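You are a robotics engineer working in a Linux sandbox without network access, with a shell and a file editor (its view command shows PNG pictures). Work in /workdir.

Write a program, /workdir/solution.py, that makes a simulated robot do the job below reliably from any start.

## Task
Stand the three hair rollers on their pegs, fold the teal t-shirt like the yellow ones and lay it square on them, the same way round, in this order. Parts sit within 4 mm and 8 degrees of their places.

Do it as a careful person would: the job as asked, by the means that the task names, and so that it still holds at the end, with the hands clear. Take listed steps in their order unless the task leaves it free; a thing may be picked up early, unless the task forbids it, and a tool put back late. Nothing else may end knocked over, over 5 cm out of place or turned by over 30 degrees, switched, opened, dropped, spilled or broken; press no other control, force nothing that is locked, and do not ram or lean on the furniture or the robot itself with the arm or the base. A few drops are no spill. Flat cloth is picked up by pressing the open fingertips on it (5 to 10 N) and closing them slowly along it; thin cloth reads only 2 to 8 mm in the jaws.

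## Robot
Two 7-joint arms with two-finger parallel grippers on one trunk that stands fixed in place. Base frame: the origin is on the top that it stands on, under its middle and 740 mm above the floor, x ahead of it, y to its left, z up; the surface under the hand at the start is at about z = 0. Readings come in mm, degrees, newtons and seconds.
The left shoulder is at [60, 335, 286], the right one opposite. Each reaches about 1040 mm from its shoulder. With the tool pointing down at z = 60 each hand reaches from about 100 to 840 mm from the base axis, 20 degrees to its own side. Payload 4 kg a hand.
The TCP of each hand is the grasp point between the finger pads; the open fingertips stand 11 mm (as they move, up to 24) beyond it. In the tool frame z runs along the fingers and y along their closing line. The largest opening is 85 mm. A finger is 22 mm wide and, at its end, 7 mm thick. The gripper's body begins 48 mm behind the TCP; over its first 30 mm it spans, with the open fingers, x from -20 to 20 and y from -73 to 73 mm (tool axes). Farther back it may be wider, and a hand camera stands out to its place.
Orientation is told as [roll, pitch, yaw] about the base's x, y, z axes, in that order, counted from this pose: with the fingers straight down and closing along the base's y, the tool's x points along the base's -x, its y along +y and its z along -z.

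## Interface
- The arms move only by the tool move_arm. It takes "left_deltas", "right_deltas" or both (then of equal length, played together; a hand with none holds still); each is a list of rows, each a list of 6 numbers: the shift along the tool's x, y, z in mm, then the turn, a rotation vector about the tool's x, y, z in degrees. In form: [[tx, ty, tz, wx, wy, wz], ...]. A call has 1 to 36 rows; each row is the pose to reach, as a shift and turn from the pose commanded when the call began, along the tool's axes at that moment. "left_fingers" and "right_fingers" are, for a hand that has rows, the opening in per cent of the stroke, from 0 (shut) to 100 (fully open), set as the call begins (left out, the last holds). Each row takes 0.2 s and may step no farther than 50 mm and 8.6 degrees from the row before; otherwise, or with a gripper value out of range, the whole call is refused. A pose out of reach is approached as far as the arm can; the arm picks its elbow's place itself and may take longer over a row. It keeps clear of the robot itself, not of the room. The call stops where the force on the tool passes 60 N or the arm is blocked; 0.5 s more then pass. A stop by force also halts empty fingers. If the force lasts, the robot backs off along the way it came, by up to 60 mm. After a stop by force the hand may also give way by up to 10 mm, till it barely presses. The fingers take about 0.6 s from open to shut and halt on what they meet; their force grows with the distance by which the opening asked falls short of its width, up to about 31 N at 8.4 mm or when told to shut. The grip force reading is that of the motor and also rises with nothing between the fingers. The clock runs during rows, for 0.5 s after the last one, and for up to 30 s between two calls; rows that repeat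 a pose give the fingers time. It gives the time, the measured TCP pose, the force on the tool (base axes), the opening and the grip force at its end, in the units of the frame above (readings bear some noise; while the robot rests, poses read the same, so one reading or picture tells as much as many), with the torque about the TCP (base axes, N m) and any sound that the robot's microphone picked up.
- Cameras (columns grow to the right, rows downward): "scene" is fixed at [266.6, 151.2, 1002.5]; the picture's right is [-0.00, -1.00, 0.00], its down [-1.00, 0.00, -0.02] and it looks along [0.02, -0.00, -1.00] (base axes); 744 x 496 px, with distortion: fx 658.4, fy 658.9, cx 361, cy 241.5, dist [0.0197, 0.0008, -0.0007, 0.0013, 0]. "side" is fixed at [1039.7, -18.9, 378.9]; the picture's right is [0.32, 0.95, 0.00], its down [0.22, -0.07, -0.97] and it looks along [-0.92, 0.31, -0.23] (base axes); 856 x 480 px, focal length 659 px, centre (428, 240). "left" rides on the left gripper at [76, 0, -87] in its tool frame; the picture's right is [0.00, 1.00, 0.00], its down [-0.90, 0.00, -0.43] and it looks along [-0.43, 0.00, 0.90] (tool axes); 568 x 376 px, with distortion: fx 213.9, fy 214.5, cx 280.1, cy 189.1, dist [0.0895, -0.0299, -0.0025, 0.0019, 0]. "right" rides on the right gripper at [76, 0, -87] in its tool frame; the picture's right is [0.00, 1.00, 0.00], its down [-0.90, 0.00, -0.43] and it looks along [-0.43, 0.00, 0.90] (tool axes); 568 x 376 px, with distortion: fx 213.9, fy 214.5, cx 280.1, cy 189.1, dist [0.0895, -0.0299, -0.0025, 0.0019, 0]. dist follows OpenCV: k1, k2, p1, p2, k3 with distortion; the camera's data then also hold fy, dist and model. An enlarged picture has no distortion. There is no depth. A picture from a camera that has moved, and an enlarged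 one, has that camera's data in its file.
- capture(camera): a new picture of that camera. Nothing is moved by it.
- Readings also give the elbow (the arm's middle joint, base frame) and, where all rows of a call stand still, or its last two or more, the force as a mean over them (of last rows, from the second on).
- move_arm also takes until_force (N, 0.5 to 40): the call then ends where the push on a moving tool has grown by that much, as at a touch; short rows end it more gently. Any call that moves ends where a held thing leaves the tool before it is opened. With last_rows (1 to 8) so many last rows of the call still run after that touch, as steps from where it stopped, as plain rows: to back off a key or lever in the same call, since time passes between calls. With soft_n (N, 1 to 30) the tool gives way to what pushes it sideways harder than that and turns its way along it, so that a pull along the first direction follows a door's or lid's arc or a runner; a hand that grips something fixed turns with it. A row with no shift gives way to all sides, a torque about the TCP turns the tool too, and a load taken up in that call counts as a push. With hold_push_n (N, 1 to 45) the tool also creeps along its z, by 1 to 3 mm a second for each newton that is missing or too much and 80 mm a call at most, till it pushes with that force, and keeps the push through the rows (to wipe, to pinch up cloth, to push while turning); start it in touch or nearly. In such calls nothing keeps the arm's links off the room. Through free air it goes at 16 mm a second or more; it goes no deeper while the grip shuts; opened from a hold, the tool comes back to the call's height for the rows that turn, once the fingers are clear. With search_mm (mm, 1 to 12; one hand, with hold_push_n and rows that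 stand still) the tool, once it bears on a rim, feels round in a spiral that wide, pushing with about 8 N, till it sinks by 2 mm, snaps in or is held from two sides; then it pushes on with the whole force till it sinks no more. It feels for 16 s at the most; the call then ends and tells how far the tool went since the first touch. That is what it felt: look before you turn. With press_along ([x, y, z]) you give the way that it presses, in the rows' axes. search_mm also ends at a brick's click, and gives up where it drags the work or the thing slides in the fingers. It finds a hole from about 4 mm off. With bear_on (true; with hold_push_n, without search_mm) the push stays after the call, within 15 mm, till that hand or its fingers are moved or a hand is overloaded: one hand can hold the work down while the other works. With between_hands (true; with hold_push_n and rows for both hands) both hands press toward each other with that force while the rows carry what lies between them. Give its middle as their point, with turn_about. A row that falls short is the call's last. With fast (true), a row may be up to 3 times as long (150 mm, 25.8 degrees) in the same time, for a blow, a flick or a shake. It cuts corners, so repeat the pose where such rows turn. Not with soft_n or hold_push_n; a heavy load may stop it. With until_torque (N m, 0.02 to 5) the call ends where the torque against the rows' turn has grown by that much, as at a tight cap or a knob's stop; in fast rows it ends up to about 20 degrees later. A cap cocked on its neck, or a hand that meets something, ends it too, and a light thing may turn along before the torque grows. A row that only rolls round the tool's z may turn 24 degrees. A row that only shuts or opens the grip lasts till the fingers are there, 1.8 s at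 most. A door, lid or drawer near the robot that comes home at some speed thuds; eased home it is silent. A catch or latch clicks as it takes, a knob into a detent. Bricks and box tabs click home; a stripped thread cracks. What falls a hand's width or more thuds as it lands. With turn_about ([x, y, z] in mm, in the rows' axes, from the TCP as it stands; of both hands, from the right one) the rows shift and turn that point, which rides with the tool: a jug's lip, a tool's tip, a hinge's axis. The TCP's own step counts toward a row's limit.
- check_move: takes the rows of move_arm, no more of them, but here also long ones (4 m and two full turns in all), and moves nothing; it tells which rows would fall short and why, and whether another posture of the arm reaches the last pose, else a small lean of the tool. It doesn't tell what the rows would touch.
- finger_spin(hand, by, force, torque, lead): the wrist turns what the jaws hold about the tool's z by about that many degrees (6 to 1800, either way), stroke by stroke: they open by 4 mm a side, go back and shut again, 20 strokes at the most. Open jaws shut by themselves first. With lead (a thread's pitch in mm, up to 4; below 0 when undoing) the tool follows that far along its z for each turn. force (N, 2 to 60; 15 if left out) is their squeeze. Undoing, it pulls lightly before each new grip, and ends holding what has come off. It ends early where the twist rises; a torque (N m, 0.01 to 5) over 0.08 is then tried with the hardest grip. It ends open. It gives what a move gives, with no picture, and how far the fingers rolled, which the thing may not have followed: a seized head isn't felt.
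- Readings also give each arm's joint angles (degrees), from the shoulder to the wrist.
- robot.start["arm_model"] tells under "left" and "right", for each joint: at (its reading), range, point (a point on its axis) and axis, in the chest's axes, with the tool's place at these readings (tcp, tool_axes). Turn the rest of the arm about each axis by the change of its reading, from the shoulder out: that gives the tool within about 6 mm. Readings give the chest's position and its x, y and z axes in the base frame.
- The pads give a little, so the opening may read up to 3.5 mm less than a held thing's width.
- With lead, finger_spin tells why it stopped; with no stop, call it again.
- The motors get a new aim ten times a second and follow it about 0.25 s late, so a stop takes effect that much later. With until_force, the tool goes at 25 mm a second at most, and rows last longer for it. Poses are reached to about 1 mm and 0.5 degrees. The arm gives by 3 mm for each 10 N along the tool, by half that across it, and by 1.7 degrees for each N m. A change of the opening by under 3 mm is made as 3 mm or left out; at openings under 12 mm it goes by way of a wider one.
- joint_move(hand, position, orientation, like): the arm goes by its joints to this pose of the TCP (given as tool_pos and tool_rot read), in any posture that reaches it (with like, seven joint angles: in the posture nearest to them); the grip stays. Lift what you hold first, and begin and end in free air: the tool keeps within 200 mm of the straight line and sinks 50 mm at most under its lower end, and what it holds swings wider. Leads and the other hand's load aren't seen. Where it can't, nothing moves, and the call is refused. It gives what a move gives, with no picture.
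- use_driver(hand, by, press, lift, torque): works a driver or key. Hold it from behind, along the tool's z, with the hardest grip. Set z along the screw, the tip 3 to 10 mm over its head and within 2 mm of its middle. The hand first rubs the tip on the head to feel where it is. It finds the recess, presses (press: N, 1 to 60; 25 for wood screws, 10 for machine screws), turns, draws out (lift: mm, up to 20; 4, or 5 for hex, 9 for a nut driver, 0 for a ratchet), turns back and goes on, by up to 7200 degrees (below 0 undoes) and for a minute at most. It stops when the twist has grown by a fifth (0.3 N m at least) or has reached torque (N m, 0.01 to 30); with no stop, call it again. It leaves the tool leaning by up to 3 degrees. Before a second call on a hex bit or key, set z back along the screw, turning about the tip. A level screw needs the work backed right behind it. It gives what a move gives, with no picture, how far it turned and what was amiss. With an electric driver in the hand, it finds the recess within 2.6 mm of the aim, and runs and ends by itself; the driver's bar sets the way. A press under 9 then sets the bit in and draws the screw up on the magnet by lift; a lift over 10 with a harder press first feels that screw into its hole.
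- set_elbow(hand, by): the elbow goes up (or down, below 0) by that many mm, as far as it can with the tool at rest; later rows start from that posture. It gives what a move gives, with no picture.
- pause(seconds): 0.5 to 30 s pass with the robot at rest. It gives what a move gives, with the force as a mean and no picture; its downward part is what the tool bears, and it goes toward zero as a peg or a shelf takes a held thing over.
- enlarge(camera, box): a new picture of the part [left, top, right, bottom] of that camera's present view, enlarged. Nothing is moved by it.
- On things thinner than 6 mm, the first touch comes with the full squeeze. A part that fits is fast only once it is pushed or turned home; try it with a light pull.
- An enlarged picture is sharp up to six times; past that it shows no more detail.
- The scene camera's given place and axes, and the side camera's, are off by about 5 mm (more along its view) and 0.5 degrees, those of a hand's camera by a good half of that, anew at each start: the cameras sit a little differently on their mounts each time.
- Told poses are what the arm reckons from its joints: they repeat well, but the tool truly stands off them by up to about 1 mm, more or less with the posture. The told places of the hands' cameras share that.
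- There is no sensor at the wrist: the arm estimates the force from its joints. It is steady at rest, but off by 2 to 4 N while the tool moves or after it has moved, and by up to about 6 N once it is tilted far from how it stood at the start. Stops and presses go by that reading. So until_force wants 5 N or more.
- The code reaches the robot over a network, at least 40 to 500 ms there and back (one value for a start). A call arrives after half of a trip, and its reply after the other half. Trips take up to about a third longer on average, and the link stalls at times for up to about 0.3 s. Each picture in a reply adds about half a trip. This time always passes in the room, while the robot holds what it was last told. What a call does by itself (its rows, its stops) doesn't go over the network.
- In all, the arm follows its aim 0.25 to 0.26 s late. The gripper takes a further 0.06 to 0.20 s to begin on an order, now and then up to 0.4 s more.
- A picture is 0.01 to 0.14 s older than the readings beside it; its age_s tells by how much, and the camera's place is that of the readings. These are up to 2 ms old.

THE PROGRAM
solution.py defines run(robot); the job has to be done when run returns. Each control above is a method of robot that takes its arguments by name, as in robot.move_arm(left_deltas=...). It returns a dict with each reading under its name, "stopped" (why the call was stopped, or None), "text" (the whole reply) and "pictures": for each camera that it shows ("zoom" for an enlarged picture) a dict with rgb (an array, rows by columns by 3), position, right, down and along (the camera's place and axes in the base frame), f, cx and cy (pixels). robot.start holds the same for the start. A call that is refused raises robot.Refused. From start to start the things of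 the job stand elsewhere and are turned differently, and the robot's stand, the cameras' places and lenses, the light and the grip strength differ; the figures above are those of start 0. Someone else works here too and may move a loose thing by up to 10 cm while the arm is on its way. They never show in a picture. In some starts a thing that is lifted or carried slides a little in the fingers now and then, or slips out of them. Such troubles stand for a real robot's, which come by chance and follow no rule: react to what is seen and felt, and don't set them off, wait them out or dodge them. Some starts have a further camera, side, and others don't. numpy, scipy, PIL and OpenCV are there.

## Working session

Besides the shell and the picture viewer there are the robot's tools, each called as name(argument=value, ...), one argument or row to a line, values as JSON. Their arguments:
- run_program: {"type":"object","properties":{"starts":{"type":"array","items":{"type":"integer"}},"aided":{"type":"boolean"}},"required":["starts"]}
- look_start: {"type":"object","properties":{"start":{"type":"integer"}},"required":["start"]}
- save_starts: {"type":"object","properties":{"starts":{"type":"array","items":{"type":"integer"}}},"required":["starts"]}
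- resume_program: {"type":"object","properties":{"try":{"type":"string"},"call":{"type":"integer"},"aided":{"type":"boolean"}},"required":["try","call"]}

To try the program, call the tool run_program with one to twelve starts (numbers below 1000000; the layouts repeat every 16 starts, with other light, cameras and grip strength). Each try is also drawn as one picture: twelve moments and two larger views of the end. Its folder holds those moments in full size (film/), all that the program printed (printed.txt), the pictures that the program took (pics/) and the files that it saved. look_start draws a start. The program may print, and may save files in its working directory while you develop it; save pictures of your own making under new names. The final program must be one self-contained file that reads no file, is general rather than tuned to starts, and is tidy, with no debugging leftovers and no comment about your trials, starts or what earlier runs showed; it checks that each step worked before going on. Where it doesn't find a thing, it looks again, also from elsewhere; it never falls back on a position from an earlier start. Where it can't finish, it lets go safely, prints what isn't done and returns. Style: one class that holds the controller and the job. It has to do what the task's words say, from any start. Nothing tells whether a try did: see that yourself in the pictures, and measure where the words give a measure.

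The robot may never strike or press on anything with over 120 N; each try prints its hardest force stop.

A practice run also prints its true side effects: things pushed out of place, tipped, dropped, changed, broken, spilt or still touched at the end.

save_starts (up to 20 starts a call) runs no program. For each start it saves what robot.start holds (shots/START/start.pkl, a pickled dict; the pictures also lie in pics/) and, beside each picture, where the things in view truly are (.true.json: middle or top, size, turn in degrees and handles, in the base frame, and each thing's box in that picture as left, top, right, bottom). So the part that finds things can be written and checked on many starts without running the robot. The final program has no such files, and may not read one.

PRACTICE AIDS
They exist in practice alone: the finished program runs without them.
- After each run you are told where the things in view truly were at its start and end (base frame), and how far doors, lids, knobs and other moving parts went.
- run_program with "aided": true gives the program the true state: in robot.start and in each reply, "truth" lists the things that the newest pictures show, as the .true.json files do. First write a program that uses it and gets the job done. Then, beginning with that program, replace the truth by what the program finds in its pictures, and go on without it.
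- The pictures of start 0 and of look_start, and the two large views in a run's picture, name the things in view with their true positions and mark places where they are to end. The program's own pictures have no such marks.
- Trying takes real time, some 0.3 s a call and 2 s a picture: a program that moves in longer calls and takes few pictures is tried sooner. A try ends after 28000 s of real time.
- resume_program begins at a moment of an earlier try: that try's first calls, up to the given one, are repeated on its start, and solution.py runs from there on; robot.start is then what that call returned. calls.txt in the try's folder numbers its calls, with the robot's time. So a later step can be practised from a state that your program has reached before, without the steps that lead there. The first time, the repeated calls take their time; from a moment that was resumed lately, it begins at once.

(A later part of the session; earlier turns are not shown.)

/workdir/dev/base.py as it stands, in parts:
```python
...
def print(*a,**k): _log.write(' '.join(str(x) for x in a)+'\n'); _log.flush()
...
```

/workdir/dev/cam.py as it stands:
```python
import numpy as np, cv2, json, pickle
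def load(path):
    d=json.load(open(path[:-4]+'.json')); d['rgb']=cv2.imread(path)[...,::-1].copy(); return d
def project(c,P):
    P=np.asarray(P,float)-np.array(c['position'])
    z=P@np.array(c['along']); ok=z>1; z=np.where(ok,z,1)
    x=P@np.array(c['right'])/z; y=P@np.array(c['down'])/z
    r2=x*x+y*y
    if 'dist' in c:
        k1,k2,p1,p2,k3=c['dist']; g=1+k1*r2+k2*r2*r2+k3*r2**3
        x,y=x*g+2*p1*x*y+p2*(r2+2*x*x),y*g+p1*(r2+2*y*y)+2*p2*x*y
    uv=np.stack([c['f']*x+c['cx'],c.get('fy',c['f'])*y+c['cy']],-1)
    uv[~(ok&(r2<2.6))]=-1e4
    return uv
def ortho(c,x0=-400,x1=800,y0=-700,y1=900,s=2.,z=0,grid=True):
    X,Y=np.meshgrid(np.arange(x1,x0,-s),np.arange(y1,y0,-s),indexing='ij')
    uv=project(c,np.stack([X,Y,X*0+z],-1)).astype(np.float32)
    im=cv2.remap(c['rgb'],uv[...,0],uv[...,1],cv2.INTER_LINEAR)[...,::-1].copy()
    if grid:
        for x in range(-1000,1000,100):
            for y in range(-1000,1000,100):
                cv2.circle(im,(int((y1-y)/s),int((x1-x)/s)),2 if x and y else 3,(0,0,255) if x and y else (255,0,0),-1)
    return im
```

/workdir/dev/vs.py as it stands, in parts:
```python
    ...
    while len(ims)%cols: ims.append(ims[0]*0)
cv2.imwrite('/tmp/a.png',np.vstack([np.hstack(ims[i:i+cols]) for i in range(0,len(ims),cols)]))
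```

run_program(
  starts=[240,241,242,243,245,246,247,248,249,250,251,252],
)

```text
start 240: the program ran to its end; ended at 352 s after 188 calls; force stops 0; side effects: none; picture: runs/056_start240/film.png
truly, at the start (base frame, mm): roller stand middle [284.0, 369.0, 39.0], turned 103.0 degrees; hair roller middle [413.0, 363.0, 39.0], turned 103.0 degrees; hair roller middle [429.0, 440.0, 39.0], turned 103.0 degrees; hair roller middle [484.0, 393.0, 39.0], turned 103.0 degrees; teal t-shirt middle [335.0, 81.0, 35.0], its own corners (two of the hem, then the upper outer ends) [[360.0, 21.0, 1.0], [313.0, 72.0, 1.0], [347.0, 187.0, 2.0], [375.0, 105.0, 1.0]], the middle of its top edge [356.0, 96.0, 78.0], 17% lying open; roller board middle [354.0, 386.0, 4.0], turned 103.0 degrees; folded yellow t-shirt middle [375.0, -175.0, 39.0], turned 73.0 degrees; folded yellow t-shirt middle [365.0, -175.0, 18.0], turned 70.0 degrees; linen board middle [369.0, -176.0, 4.0], turned 72.0 degrees
truly, at the end (base frame, mm): roller stand middle [284.0, 369.0, 39.0], turned 103.0 degrees; hair roller middle [231.0, 357.0, 59.0], turned 116.0 degrees; hair roller middle [285.0, 369.0, 59.0], turned 96.0 degrees; hair roller middle [337.0, 382.0, 59.0], turned 104.0 degrees; teal t-shirt middle [386.0, -175.0, 65.0], its own corners (two of the hem, then the upper outer ends) [[303.0, -155.0, 59.0], [324.0, -110.0, 69.0], [322.0, -159.0, 63.0], [358.0, -107.0, 83.0]], the middle of its top edge [267.0, -148.0, 51.0], 27% lying open; folded yellow t-shirt middle [375.0, -175.0, 39.0], turned 73.0 degrees; folded yellow t-shirt middle [365.0, -175.0, 18.0], turned 70.0 degrees; linen board middle [369.0, -176.0, 4.0], turned 72.0 degrees; roller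 board middle [354.0, 386.0, 4.0], turned 103.0 degrees

start 241: the program ran to its end; ended at 293 s after 154 calls; force stops 0; side effects: none; picture: runs/056_start241/film.png
truly, at the start (base frame, mm): roller stand middle [256.0, 392.0, 39.0], turned 95.0 degrees; hair roller middle [383.0, 367.0, 39.0], turned 95.0 degrees; hair roller middle [410.0, 441.0, 39.0], turned 95.0 degrees; hair roller middle [458.0, 387.0, 39.0], turned 95.0 degrees; teal t-shirt middle [318.0, 93.0, 36.0], its own corners (two of the hem, then the upper outer ends) [[391.0, 89.0, 3.0], [306.0, 72.0, 20.0], [303.0, 194.0, 1.0], [372.0, 16.0, 1.0]], the middle of its top edge [225.0, 141.0, 3.0], 16% lying open; roller board middle [328.0, 398.0, 4.0], turned 95.0 degrees; folded yellow t-shirt middle [334.0, -246.0, 39.0], turned 99.0 degrees; folded yellow t-shirt middle [322.0, -259.0, 18.0], turned 97.0 degrees; linen board middle [329.0, -250.0, 4.0], turned 98.0 degrees
truly, at the end (base frame, mm): roller stand middle [256.0, 392.0, 39.0], turned 95.0 degrees; hair roller middle [203.0, 387.0, 59.0], turned 130.0 degrees; hair roller middle [256.0, 392.0, 59.0], turned 95.0 degrees; hair roller middle [310.0, 395.0, 59.0], turned 101.0 degrees; teal t-shirt middle [347.0, -243.0, 66.0], its own corners (two of the hem, then the upper outer ends) [[267.0, -325.0, 52.0], [249.0, -216.0, 62.0], [280.0, -260.0, 68.0], [286.0, -208.0, 86.0]], the middle of its top edge [231.0, -278.0, 51.0], 27% lying open; folded yellow t-shirt middle [334.0, -246.0, 39.0], turned 99.0 degrees; folded yellow t-shirt middle [322.0, -259.0, 18.0], turned 97.0 degrees; linen board middle [329.0, -250.0, 4.0], turned 98.0 degrees; roller board middle [328.0, 398.0, 4.0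], turned 95.0 degrees

start 242: the program ran to its end; ended at 438 s after 208 calls; force stops 0; side effects: none; picture: runs/056_start242/film.png
truly, at the start (base frame, mm): roller stand middle [238.0, 374.0, 39.0], turned 110.0 degrees; hair roller middle [366.0, 383.0, 39.0], turned 110.0 degrees; hair roller middle [373.0, 461.0, 39.0], turned 110.0 degrees; hair roller middle [433.0, 421.0, 39.0], turned 110.0 degrees; teal t-shirt middle [318.0, 93.0, 36.0], its own corners (two of the hem, then the upper outer ends) [[391.0, 89.0, 3.0], [306.0, 72.0, 20.0], [303.0, 194.0, 1.0], [372.0, 16.0, 1.0]], the middle of its top edge [225.0, 141.0, 3.0], 16% lying open; roller board middle [305.0, 398.0, 4.0], turned 110.0 degrees; folded yellow t-shirt middle [380.0, -248.0, 39.0], turned 102.0 degrees
truly, at the end (base frame, mm): roller stand middle [238.0, 374.0, 39.0], turned 110.0 degrees; hair roller middle [187.0, 355.0, 59.0], turned 122.0 degrees; hair roller middle [237.0, 374.0, 59.0], turned 101.0 degrees; hair roller middle [289.0, 392.0, 59.0], turned 111.0 degrees; teal t-shirt middle [390.0, -245.0, 66.0], its own corners (two of the hem, then the upper outer ends) [[307.0, -321.0, 54.0], [293.0, -240.0, 62.0], [371.0, -247.0, 62.0], [318.0, -201.0, 80.0]], the middle of its top edge [266.0, -263.0, 51.0], 26% lying open; folded yellow t-shirt middle [380.0, -248.0, 39.0], turned 102.0 degrees; folded yellow t-shirt middle [370.0, -261.0, 18.0], turned 100.0 degrees; linen board middle [376.0, -252.0, 4.0], turned 101.0 degrees; roller board middle [305.0, 398.0, 4.0], turned 110.0 degrees

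start 243: the program ran to its end; ended at 326 s after 173 calls; force stops 0; side effects: none; picture: runs/056_start243/film.png
truly, at the start (base frame, mm): roller stand middle [297.0, 423.0, 39.0], turned 93.0 degrees; hair roller middle [423.0, 396.0, 39.0], turned 93.0 degrees; hair roller middle [452.0, 468.0, 39.0], turned 93.0 degrees; hair roller middle [498.0, 413.0, 39.0], turned 93.0 degrees; teal t-shirt middle [309.0, 119.0, 35.0], its own corners (two of the hem, then the upper outer ends) [[284.0, 179.0, 1.0], [331.0, 128.0, 1.0], [297.0, 13.0, 2.0], [269.0, 95.0, 1.0]], the middle of its top edge [288.0, 104.0, 78.0], 17% lying open; roller board middle [369.0, 428.0, 4.0], turned 93.0 degrees; folded yellow t-shirt middle [337.0, -259.0, 39.0], turned 79.0 degrees; folded yellow t-shirt middle [327.0, -255.0, 18.0], turned 76.0 degrees
truly, at the end (base frame, mm): roller stand middle [297.0, 423.0, 39.0], turned 93.0 degrees; hair roller middle [243.0, 420.0, 59.0], turned 140.0 degrees; hair roller middle [297.0, 424.0, 59.0], turned 96.0 degrees; hair roller middle [351.0, 426.0, 59.0], turned 99.0 degrees; teal t-shirt middle [343.0, -259.0, 67.0], its own corners (two of the hem, then the upper outer ends) [[218.0, -271.0, 50.0], [262.0, -204.0, 68.0], [260.0, -243.0, 66.0], [297.0, -205.0, 90.0]], the middle of its top edge [233.0, -236.0, 53.0], 26% lying open; folded yellow t-shirt middle [337.0, -259.0, 39.0], turned 79.0 degrees; folded yellow t-shirt middle [327.0, -255.0, 18.0], turned 76.0 degrees; linen board middle [331.0, -260.0, 4.0], turned 78.0 degrees; roller board middle [369.0, 428.0, 4.0], turned 93.0 degrees

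start 245: the program ran to its end; ended at 352 s after 173 calls; force stops 0; side effects: none; picture: runs/056_start245/film.png
truly, at the start (base frame, mm): roller stand middle [241.0, 437.0, 39.0], turned 80.0 degrees; hair roller middle [357.0, 382.0, 39.0], turned 80.0 degrees; hair roller middle [402.0, 446.0, 39.0], turned 80.0 degrees; hair roller middle [434.0, 382.0, 39.0], turned 80.0 degrees; teal t-shirt middle [309.0, 119.0, 35.0], its own corners (two of the hem, then the upper outer ends) [[284.0, 179.0, 1.0], [331.0, 128.0, 1.0], [297.0, 13.0, 2.0], [269.0, 94.0, 1.0]], the middle of its top edge [288.0, 104.0, 78.0], 17% lying open; roller board middle [312.0, 425.0, 4.0], turned 80.0 degrees; folded yellow t-shirt middle [323.0, -187.0, 39.0], turned 82.0 degrees; folded yellow t-shirt middle [314.0, -183.0, 18.0], turned 80.0 degrees; linen board middle [318.0, -189.0, 4.0], turned 81.0 degrees
truly, at the end (base frame, mm): roller stand middle [241.0, 437.0, 39.0], turned 80.0 degrees; hair roller middle [188.0, 446.0, 59.0], turned 103.0 degrees; hair roller middle [241.0, 437.0, 59.0], turned 92.0 degrees; hair roller middle [294.0, 427.0, 59.0], turned 96.0 degrees; teal t-shirt middle [332.0, -190.0, 67.0], its own corners (two of the hem, then the upper outer ends) [[228.0, -202.0, 51.0], [244.0, -142.0, 69.0], [262.0, -179.0, 83.0], [295.0, -142.0, 93.0]], the middle of its top edge [219.0, -181.0, 52.0], 26% lying open; folded yellow t-shirt middle [324.0, -187.0, 39.0], turned 82.0 degrees; folded yellow t-shirt middle [314.0, -183.0, 18.0], turned 80.0 degrees; linen board middle [318.0, -189.0, 4.0], turned 81.0 degrees; roller board middle [312.0, 425.0, 4.0], turned 80.0 degrees

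start 246: the program ran to its end; ended at 397 s after 173 calls; force stops 0; side effects: none; picture: runs/056_start246/film.png
truly, at the start (base frame, mm): roller stand middle [252.0, 426.0, 39.0], turned 104.0 degrees; hair roller middle [381.0, 422.0, 39.0], turned 104.0 degrees; hair roller middle [396.0, 499.0, 39.0], turned 104.0 degrees; hair roller middle [452.0, 453.0, 39.0], turned 104.0 degrees; teal t-shirt middle [335.0, 81.0, 35.0], its own corners (two of the hem, then the upper outer ends) [[360.0, 21.0, 1.0], [313.0, 72.0, 1.0], [347.0, 187.0, 2.0], [375.0, 105.0, 1.0]], the middle of its top edge [356.0, 96.0, 78.0], 17% lying open; roller board middle [322.0, 444.0, 4.0], turned 104.0 degrees; folded yellow t-shirt middle [323.0, -186.0, 39.0], turned 67.0 degrees; folded yellow t-shirt middle [313.0, -190.0, 18.0], turned 64.0 degrees; linen board middle [317.0, -187.0, 4.0], turned 66.0 degrees
truly, at the end (base frame, mm): roller stand middle [252.0, 426.0, 39.0], turned 104.0 degrees; hair roller middle [200.0, 413.0, 59.0], turned 144.0 degrees; hair roller middle [252.0, 426.0, 59.0], turned 104.0 degrees; hair roller middle [304.0, 440.0, 59.0], turned 110.0 degrees; teal t-shirt middle [336.0, -194.0, 65.0], its own corners (two of the hem, then the upper outer ends) [[249.0, -197.0, 66.0], [256.0, -137.0, 57.0], [292.0, -189.0, 58.0], [307.0, -117.0, 81.0]], the middle of its top edge [230.0, -137.0, 51.0], 27% lying open; folded yellow t-shirt middle [323.0, -186.0, 39.0], turned 67.0 degrees; folded yellow t-shirt middle [313.0, -190.0, 18.0], turned 64.0 degrees; linen board middle [317.0, -187.0, 4.0], turned 66.0 degrees; roller board middle [322.0, 444.0, 4.0], turned 104.0 degrees

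start 247: the program ran to its end; ended at 285 s after 156 calls; force stops 0; side effects: none; picture: runs/056_start247/film.png
truly, at the start (base frame, mm): roller stand middle [276.0, 382.0, 39.0], turned 98.0 degrees; hair roller middle [404.0, 364.0, 39.0], turned 98.0 degrees; hair roller middle [427.0, 439.0, 39.0], turned 98.0 degrees; hair roller middle [477.0, 388.0, 39.0], turned 98.0 degrees; teal t-shirt middle [326.0, 107.0, 36.0], its own corners (two of the hem, then the upper outer ends) [[253.0, 111.0, 3.0], [338.0, 128.0, 20.0], [342.0, 6.0, 1.0], [272.0, 184.0, 1.0]], the middle of its top edge [419.0, 59.0, 3.0], 17% lying open; folded yellow t-shirt middle [377.0, -179.0, 39.0], turned 108.0 degrees; folded yellow t-shirt middle [367.0, -192.0, 18.0], turned 105.0 degrees; linen board middle [372.0, -183.0, 4.0], turned 106.0 degrees; roller board middle [348.0, 392.0, 4.0], turned 98.0 degrees
truly, at the end (base frame, mm): roller stand middle [276.0, 382.0, 39.0], turned 98.0 degrees; hair roller middle [222.0, 374.0, 59.0], turned 128.0 degrees; hair roller middle [276.0, 381.0, 59.0], turned 94.0 degrees; hair roller middle [329.0, 390.0, 59.0], turned 102.0 degrees; teal t-shirt middle [389.0, -177.0, 67.0], its own corners (two of the hem, then the upper outer ends) [[315.0, -233.0, 51.0], [306.0, -194.0, 56.0], [360.0, -203.0, 65.0], [323.0, -135.0, 77.0]], the middle of its top edge [272.0, -208.0, 51.0], 25% lying open; folded yellow t-shirt middle [377.0, -179.0, 39.0], turned 108.0 degrees; folded yellow t-shirt middle [367.0, -192.0, 18.0], turned 105.0 degrees; linen board middle [372.0, -183.0, 4.0], turned 106.0 degrees; roller board middle [347.0, 392.0, 4.0], turned 98.0 degrees

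start 248: the program ran to its end; ended at 881 s after 364 calls; force stops 0; side effects: none; picture: runs/056_start248/film.png
truly, at the start (base frame, mm): roller stand middle [241.0, -157.0, 39.0], turned -86.0 degrees; hair roller middle [115.0, -130.0, 39.0], turned -86.0 degrees; hair roller middle [87.0, -203.0, 39.0], turned -86.0 degrees; hair roller middle [40.0, -148.0, 39.0], turned -86.0 degrees; teal t-shirt middle [174.0, 143.0, 36.0], its own corners (two of the hem, then the upper outer ends) [[247.0, 139.0, 3.0], [162.0, 122.0, 20.0], [158.0, 244.0, 1.0], [228.0, 66.0, 1.0]], the middle of its top edge [81.0, 191.0, 3.0], 17% lying open
truly, at the end (base frame, mm): roller stand middle [241.0, -158.0, 39.0], turned -86.0 degrees; hair roller middle [188.0, -162.0, 59.0], turned -97.0 degrees; hair roller middle [241.0, -158.0, 59.0], turned -70.0 degrees; hair roller middle [295.0, -154.0, 59.0], turned -145.0 degrees; teal t-shirt middle [178.0, 535.0, 64.0], its own corners (two of the hem, then the upper outer ends) [[261.0, 611.0, 51.0], [269.0, 528.0, 67.0], [220.0, 561.0, 61.0], [247.0, 521.0, 80.0]], the middle of its top edge [301.0, 540.0, 51.0], 28% lying open; roller board middle [169.0, -162.0, 4.0], turned -86.0 degrees; folded yellow t-shirt middle [185.0, 539.0, 39.0], turned -73.0 degrees

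start 249: the program ran to its end; ended at 329 s after 174 calls; force stops 0; side effects: none; picture: runs/056_start249/film.png
truly, at the start (base frame, mm): roller stand middle [239.0, 382.0, 39.0], turned 108.0 degrees; hair roller middle [368.0, 387.0, 39.0], turned 108.0 degrees; hair roller middle [377.0, 465.0, 39.0], turned 108.0 degrees; hair roller middle [436.0, 424.0, 39.0], turned 108.0 degrees; teal t-shirt middle [326.0, 107.0, 36.0], its own corners (two of the hem, then the upper outer ends) [[253.0, 111.0, 3.0], [338.0, 128.0, 20.0], [342.0, 6.0, 1.0], [272.0, 184.0, 1.0]], the middle of its top edge [419.0, 59.0, 3.0], 17% lying open; folded yellow t-shirt middle [333.0, -184.0, 39.0], turned 112.0 degrees; folded yellow t-shirt middle [325.0, -195.0, 18.0], turned 109.0 degrees; linen board middle [329.0, -189.0, 4.0], turned 111.0 degrees; roller board middle [307.0, 404.0, 4.0], turned 108.0 degrees
truly, at the end (base frame, mm): roller stand middle [239.0, 382.0, 39.0], turned 108.0 degrees; hair roller middle [187.0, 365.0, 59.0], turned 122.0 degrees; hair roller middle [238.0, 381.0, 59.0], turned 100.0 degrees; hair roller middle [290.0, 398.0, 59.0], turned 111.0 degrees; teal t-shirt middle [345.0, -183.0, 67.0], its own corners (two of the hem, then the upper outer ends) [[287.0, -253.0, 54.0], [266.0, -169.0, 61.0], [299.0, -208.0, 74.0], [284.0, -168.0, 87.0]], the middle of its top edge [229.0, -214.0, 51.0], 28% lying open; folded yellow t-shirt middle [333.0, -184.0, 39.0], turned 112.0 degrees; folded yellow t-shirt middle [325.0, -195.0, 18.0], turned 109.0 degrees; linen board middle [329.0, -189.0, 4.0], turned 111.0 degrees; roller board middle [307.0, 404.0, 4.0], turned 108.0 degrees

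start 250: the program ran to its end; ended at 309 s after 154 calls; force stops 0; side effects: none; picture: runs/056_start250/film.png
truly, at the start (base frame, mm): roller stand middle [295.0, 416.0, 39.0], turned 97.0 degrees; hair roller middle [422.0, 395.0, 39.0], turned 97.0 degrees; hair roller middle [447.0, 469.0, 39.0], turned 97.0 degrees; hair roller middle [496.0, 417.0, 39.0], turned 97.0 degrees; teal t-shirt middle [335.0, 81.0, 35.0], its own corners (two of the hem, then the upper outer ends) [[360.0, 21.0, 1.0], [313.0, 72.0, 1.0], [347.0, 187.0, 2.0], [375.0, 105.0, 1.0]], the middle of its top edge [356.0, 96.0, 78.0], 17% lying open; roller board middle [367.0, 424.0, 4.0], turned 97.0 degrees; folded yellow t-shirt middle [379.0, -227.0, 39.0], turned 81.0 degrees; folded yellow t-shirt middle [369.0, -222.0, 18.0], turned 78.0 degrees; linen board middle [373.0, -228.0, 4.0], turned 80.0 degrees
truly, at the end (base frame, mm): roller stand middle [295.0, 416.0, 39.0], turned 97.0 degrees; hair roller middle [241.0, 410.0, 59.0], turned 131.0 degrees; hair roller middle [296.0, 416.0, 59.0], turned 97.0 degrees; hair roller middle [349.0, 422.0, 59.0], turned 102.0 degrees; teal t-shirt middle [387.0, -227.0, 66.0], its own corners (two of the hem, then the upper outer ends) [[295.0, -229.0, 68.0], [311.0, -171.0, 54.0], [321.0, -232.0, 55.0], [352.0, -162.0, 84.0]], the middle of its top edge [267.0, -203.0, 51.0], 26% lying open; folded yellow t-shirt middle [379.0, -227.0, 39.0], turned 81.0 degrees; folded yellow t-shirt middle [369.0, -222.0, 18.0], turned 78.0 degrees; linen board middle [373.0, -228.0, 4.0], turned 80.0 degrees; roller board middle [367.0, 424.0, 4.0], turned 97.0 degrees

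start 251: the program ran to its end; ended at 430 s after 204 calls; force stops 0; side effects: none; picture: runs/056_start251/film.png
truly, at the start (base frame, mm): roller stand middle [240.0, 382.0, 39.0], turned 101.0 degrees; hair roller middle [368.0, 371.0, 39.0], turned 101.0 degrees; hair roller middle [388.0, 447.0, 39.0], turned 101.0 degrees; hair roller middle [441.0, 397.0, 39.0], turned 101.0 degrees; teal t-shirt middle [335.0, 81.0, 35.0], its own corners (two of the hem, then the upper outer ends) [[360.0, 21.0, 1.0], [313.0, 72.0, 1.0], [347.0, 187.0, 2.0], [375.0, 105.0, 1.0]], the middle of its top edge [356.0, 96.0, 78.0], 17% lying open; roller board middle [311.0, 396.0, 4.0], turned 101.0 degrees; folded yellow t-shirt middle [327.0, -210.0, 39.0], turned 116.0 degrees; folded yellow t-shirt middle [320.0, -219.0, 18.0], turned 114.0 degrees; linen board middle [324.0, -215.0, 4.0], turned 115.0 degrees
truly, at the end (base frame, mm): roller stand middle [240.0, 382.0, 39.0], turned 100.0 degrees; hair roller middle [186.0, 374.0, 59.0], turned -167.0 degrees; hair roller middle [239.0, 382.0, 59.0], turned 97.0 degrees; hair roller middle [293.0, 393.0, 59.0], turned 106.0 degrees; teal t-shirt middle [338.0, -206.0, 65.0], its own corners (two of the hem, then the upper outer ends) [[273.0, -281.0, 51.0], [244.0, -227.0, 61.0], [312.0, -268.0, 61.0], [259.0, -182.0, 83.0]], the middle of its top edge [226.0, -258.0, 51.0], 27% lying open; folded yellow t-shirt middle [327.0, -210.0, 39.0], turned 116.0 degrees; folded yellow t-shirt middle [320.0, -219.0, 18.0], turned 114.0 degrees; linen board middle [324.0, -215.0, 4.0], turned 115.0 degrees; roller board middle [311.0, 396.0, 4.0], turned 101.0 degrees

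start 252: the program ran to its end; ended at 427 s after 209 calls; force stops 0; side effects: none; picture: runs/056_start252/film.png
truly, at the start (base frame, mm): roller stand middle [234.0, 408.0, 39.0], turned 110.0 degrees; hair roller middle [363.0, 417.0, 39.0], turned 110.0 degrees; hair roller middle [370.0, 495.0, 39.0], turned 110.0 degrees; hair roller middle [430.0, 455.0, 39.0], turned 110.0 degrees; teal t-shirt middle [309.0, 119.0, 35.0], its own corners (two of the hem, then the upper outer ends) [[284.0, 179.0, 1.0], [331.0, 128.0, 1.0], [297.0, 13.0, 2.0], [269.0, 95.0, 1.0]], the middle of its top edge [288.0, 104.0, 78.0], 17% lying open; roller board middle [302.0, 432.0, 4.0], turned 110.0 degrees; folded yellow t-shirt middle [313.0, -204.0, 39.0], turned 99.0 degrees; folded yellow t-shirt middle [301.0, -216.0, 18.0], turned 96.0 degrees; linen board middle [308.0, -208.0, 4.0], turned 98.0 degrees
truly, at the end (base frame, mm): roller stand middle [234.0, 408.0, 39.0], turned 110.0 degrees; hair roller middle [184.0, 390.0, 59.0], turned 140.0 degrees; hair roller middle [234.0, 407.0, 59.0], turned 104.0 degrees; hair roller middle [285.0, 426.0, 59.0], turned 114.0 degrees; teal t-shirt middle [321.0, -203.0, 66.0], its own corners (two of the hem, then the upper outer ends) [[250.0, -241.0, 52.0], [218.0, -190.0, 59.0], [251.0, -237.0, 68.0], [271.0, -155.0, 81.0]], the middle of its top edge [205.0, -212.0, 51.0], 27% lying open; folded yellow t-shirt middle [313.0, -204.0, 39.0], turned 99.0 degrees; folded yellow t-shirt middle [301.0, -216.0, 18.0], turned 96.0 degrees; linen board middle [308.0, -208.0, 4.0], turned 98.0 degrees; roller board middle [302.0, 432.0, 4.0], turned 110.0 degrees
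```

```bash
cd /workdir; cat runs/056_*/printed.txt; cat dev/endv.py; python3 dev/endv.py 056
```

```text
import sys,glob,cv2,numpy as np,re,json
sys.path.insert(0,'/workdir/dev')
from core import *
from cam import load
def pile_of(s):
    best=None
    for f in glob.glob(f'/workdir/shots/{s%16}/pics/*.true.json'):
        for x in json.load(open(f))['things']:
            if 'yellow' in x['name'] and x['centre'][2]>35: best=x
    return np.array([*best['centre'][:2],best['yaw']%180-90]) if best else np.array([183,538,197.])
ims=[]
for pat in sys.argv[1:]:
  for d in sorted(glob.glob(f'/workdir/runs/{pat}*')):
    s=int(re.findall(r'start(\d+)',d)[0]); z=sorted(glob.glob(d+'/pics/*zoom.png'))
    if not z: continue
    p=load(z[-1]); p={k:(np.array(v) if isinstance(v,list) else v) for k,v in p.items()}; fr=pile_of(s)
    st=np.arange(170,-170,-0.8)
    rgb,seen=top_view(p,66,place(fr,*np.meshgrid(st,st)),hand=False)
    c=chroma(rgb); m=ndimage.binary_fill_holes(largest((c[...,0]<-0.2)&seen))
    if not m.any(): continue
    u=st[np.nonzero(m)[1]]; v=st[np.nonzero(m)[0]]
    print(d.split('/')[-1],'u',np.percentile(u,[0,2,98,100]).round(),'v',np.percentile(v,[0,2,98,100]).round(),'fill %.2f'%(m.sum()*.64/np.ptp(u)/np.ptp(v)),'w',[int(np.ptp(u[abs(v-a)<3])) if (abs(v-a)<3).any() else 0 for a in (95,50,0,-50,-80)])
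    im=rgb[...,::-1].astype(np.float32)
    im=np.ascontiguousarray(np.clip(im*135/np.percentile(im[...,1][m],80),0,255).astype(np.uint8))
    k=lambda a:int((170+a)/.8)
    cv2.rectangle(im,(k(-107),k(-122)),(k(107),k(122)),(0,0,255),1); cv2.line(im,(k(0),k(130)),(k(0),k(150)),(0,0,255),1)
    cv2.putText(im,d.split('/')[-1].replace('start',''),(3,14),0,0.5,(255,0,0),1); ims.append(im)
n=min(4,len(ims))
while len(ims)%n: ims.append(ims[0]*0)
cv2.imwrite('/tmp/b.png',np.vstack([np.hstack(ims[i:i+n]) for i in range(0,len(ims),n)]))
056_start240 u [-107. -100.   98.  112.] v [-118. -103.  124.  134.] fill 0.87 w [196, 199, 210, 215, 204]
056_start241 u [-108.  -97.   96.  105.] v [-115.  -98.  122.  128.] fill 0.88 w [190, 192, 204, 212, 207]
056_start242 u [-101.  -94.   88.   96.] v [-124. -108.  116.  122.] fill 0.91 w [190, 189, 191, 189, 183]
056_start243 u [-107.  -96.   91.  103.] v [-117. -104.  116.  123.] fill 0.88 w [185, 185, 195, 208, 202]
056_start245 u [-110. -103.   90.  100.] v [-115.  -99.  116.  124.] fill 0.89 w [188, 192, 208, 208, 208]
056_start246 u [-108. -100.   86.   92.] v [-112.  -96.  131.  138.] fill 0.92 w [192, 191, 196, 196, 191]
056_start247 u [-104.  -96.   82.   90.] v [-123. -104.  118.  125.] fill 0.88 w [181, 183, 190, 187, 182]
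056_start248 u [-101.  -92.   96.  106.] v [-126. -108.  118.  128.] fill 0.87 w [184, 184, 200, 201, 199]
056_start249 u [-113. -104.   92.  102.] v [-117. -104.  123.  130.] fill 0.91 w [191, 198, 209, 213, 208]
056_start250 u [-103.  -97.   88.   96.] v [-123. -111.  113.  121.] fill 0.92 w [189, 191, 192, 199, 189]
056_start251 u [-108.  -98.   89.   98.] v [-121. -103.  126.  132.] fill 0.89 w [185, 189, 197, 205, 196]
056_start252 u [-108. -100.   92.  101.] v [-124. -104.  120.  126.] fill 0.89 w [193, 198, 204, 208, 200]
```

View /tmp/b.png

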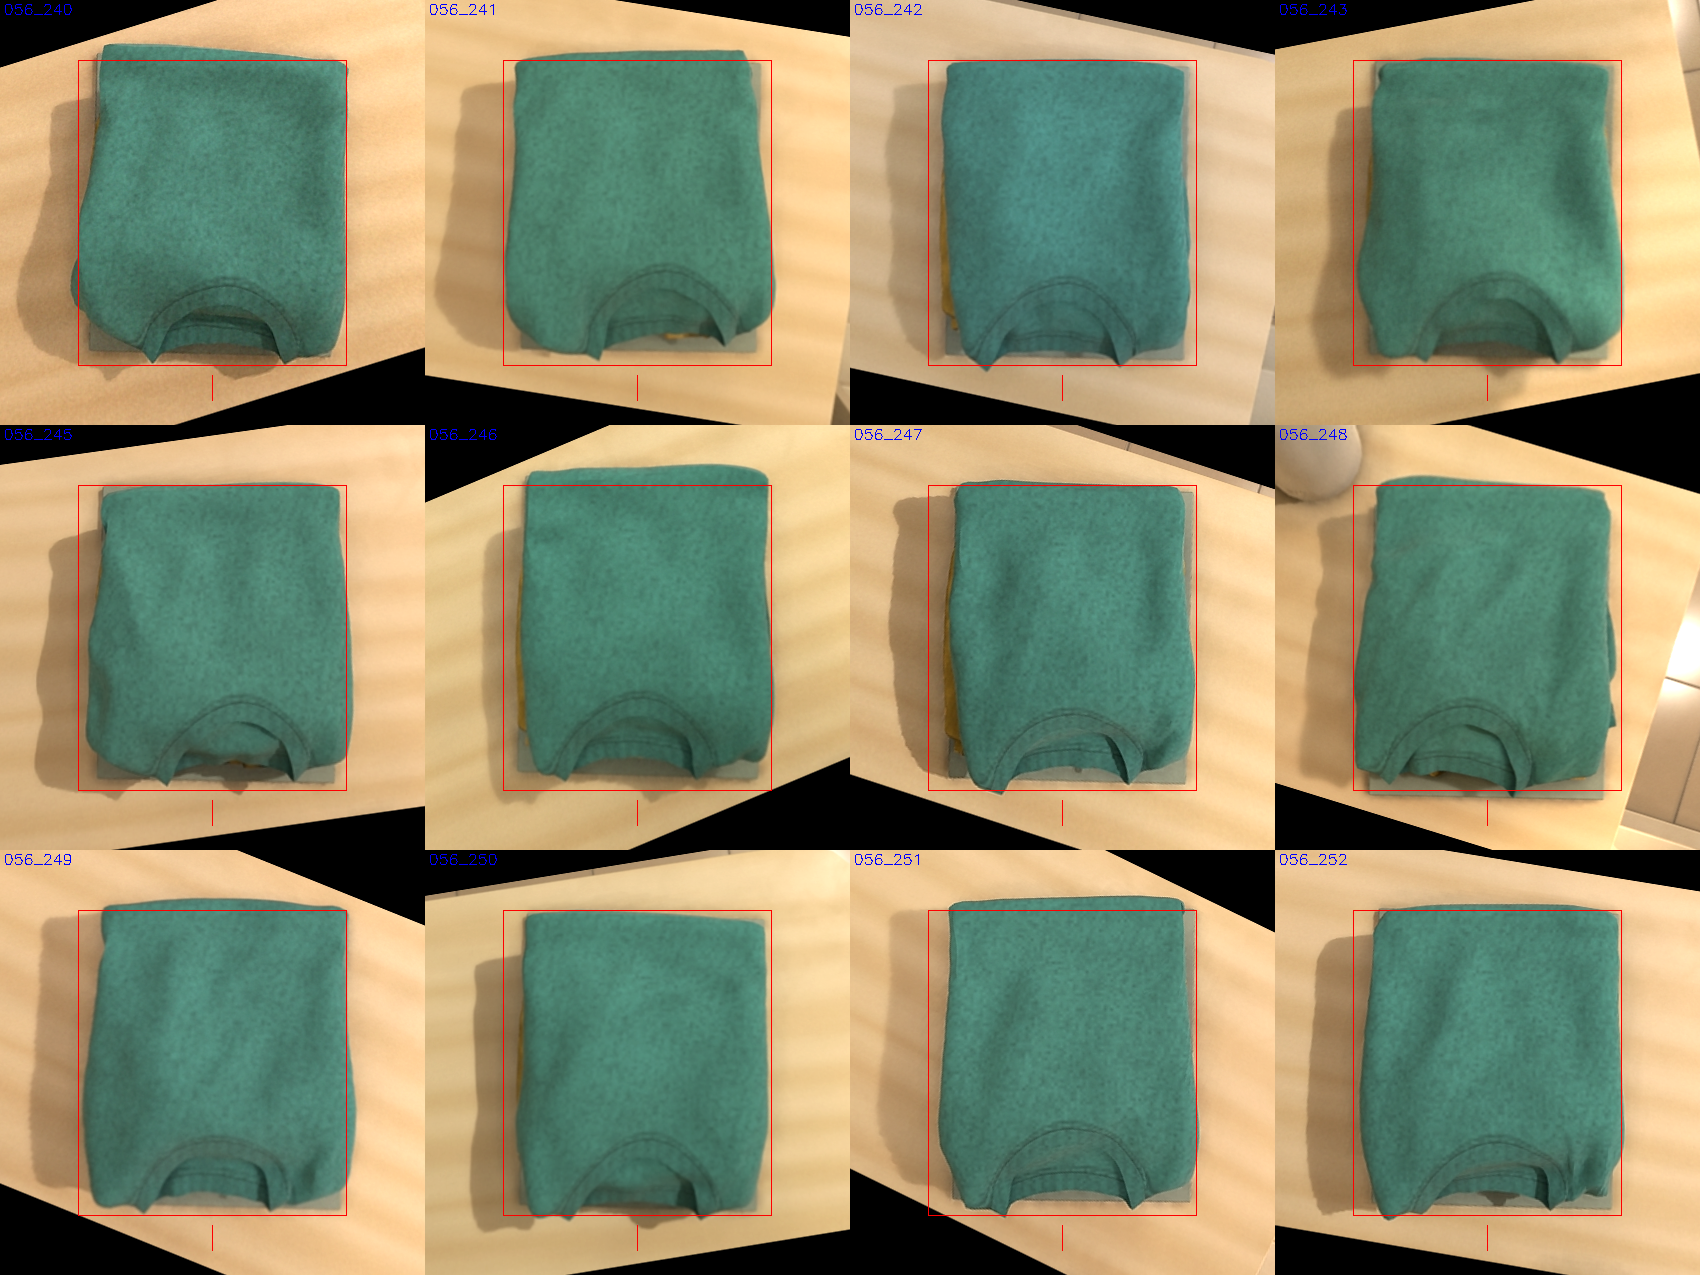

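```bash
cd /workdir && python3 - <<'E'
import json,glob
for x in json.load(open(glob.glob('/workdir/shots/0/pics/*scene*.true.json')[0]))['things']: print({k:v for k,v in x.items() if k!='box'})
E
ls runs/056_start240 runs/056_start240/film; python3 - <<'E'
import cv2,glob,numpy as np
ims=[]
for d in sorted(glob.glob('/workdir/runs/056_*')):
    im=cv2.imread(sorted(glob.glob(d+'/film/*.png'))[-1]); im=cv2.resize(im,(640,int(640*im.shape[0]/im.shape[1])))
    cv2.putText(im,d[-3:],(3,18),0,0.7,(0,0,255),2); ims.append(im)
h=min(i.shape[0] for i in ims)
cv2.imwrite('/tmp/a.png',np.vstack([np.hstack([i[:h] for i in ims[k:k+3]]) for k in range(0,12,3)]))
E
```

```text
{'name': 'roller stand', 'centre': [284.0, 369.0, 39.0], 'size': [70.0, 165.0, 62.0], 'yaw': 103.0, 'tilt': 0, 'foot_top_z': [8.0, 70.0]}
{'name': 'hair roller', 'centre': [413.0, 363.0, 39.0], 'size': [30.0, 28.0, 62.0], 'yaw': 103.0, 'tilt': 0, 'foot_top_z': [8.0, 70.0]}
{'name': 'hair roller', 'centre': [429.0, 440.0, 39.0], 'size': [30.0, 28.0, 62.0], 'yaw': 103.0, 'tilt': 0, 'foot_top_z': [8.0, 70.0]}
{'name': 'hair roller', 'centre': [484.0, 393.0, 39.0], 'size': [30.0, 28.0, 62.0], 'yaw': 103.0, 'tilt': 0, 'foot_top_z': [8.0, 70.0]}
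{'name': 'teal t-shirt', 'centre': [335.0, 81.0, 35.0], 'corners': [[432.0, 79.0, 34.0], [318.0, 204.0, 5.0], [221.0, 111.0, 3.0], [387.0, -4.0, 61.0]], 'top_z': 104.0, 'own_corners': [[360.0, 21.0, 1.0], [313.0, 72.0, 1.0], [347.0, 187.0, 2.0], [375.0, 105.0, 1.0]], 'lies_open': 0.17, 'neck': [356.0, 96.0, 78.0]}
{'name': 'roller board', 'centre': [354.0, 386.0, 4.0], 'size': [140.0, 320.0, 8.0], 'yaw': 103.0, 'tilt': 0, 'foot_top_z': [0.0, 8.0]}
{'name': 'folded yellow t-shirt', 'centre': [375.0, -175.0, 39.0], 'size': [215.0, 244.0, 21.0], 'yaw': 73.0, 'tilt': 0, 'foot_top_z': [29.0, 49.0]}
{'name': 'folded yellow t-shirt', 'centre': [365.0, -175.0, 18.0], 'size': [215.0, 244.0, 21.0], 'yaw': 70.0, 'tilt': 0, 'foot_top_z': [6.0, 30.0]}
{'name': 'linen board', 'centre': [369.0, -176.0, 4.0], 'size': [220.0, 270.0, 8.0], 'yaw': 72.0, 'tilt': 0, 'foot_top_z': [0.0, 8.0]}
runs/056_start240:
calls.txt
film
film.png
pics
printed.txt
solution.py

runs/056_start240/film:
00_0s.png
01_21s.png
02_39s.png
03_59s.png
04_84s.png
05_99s.png
06_126s.png
07_153s.png
08_193s.png
09_244s.png
10_292s.png
11_352s.png
```

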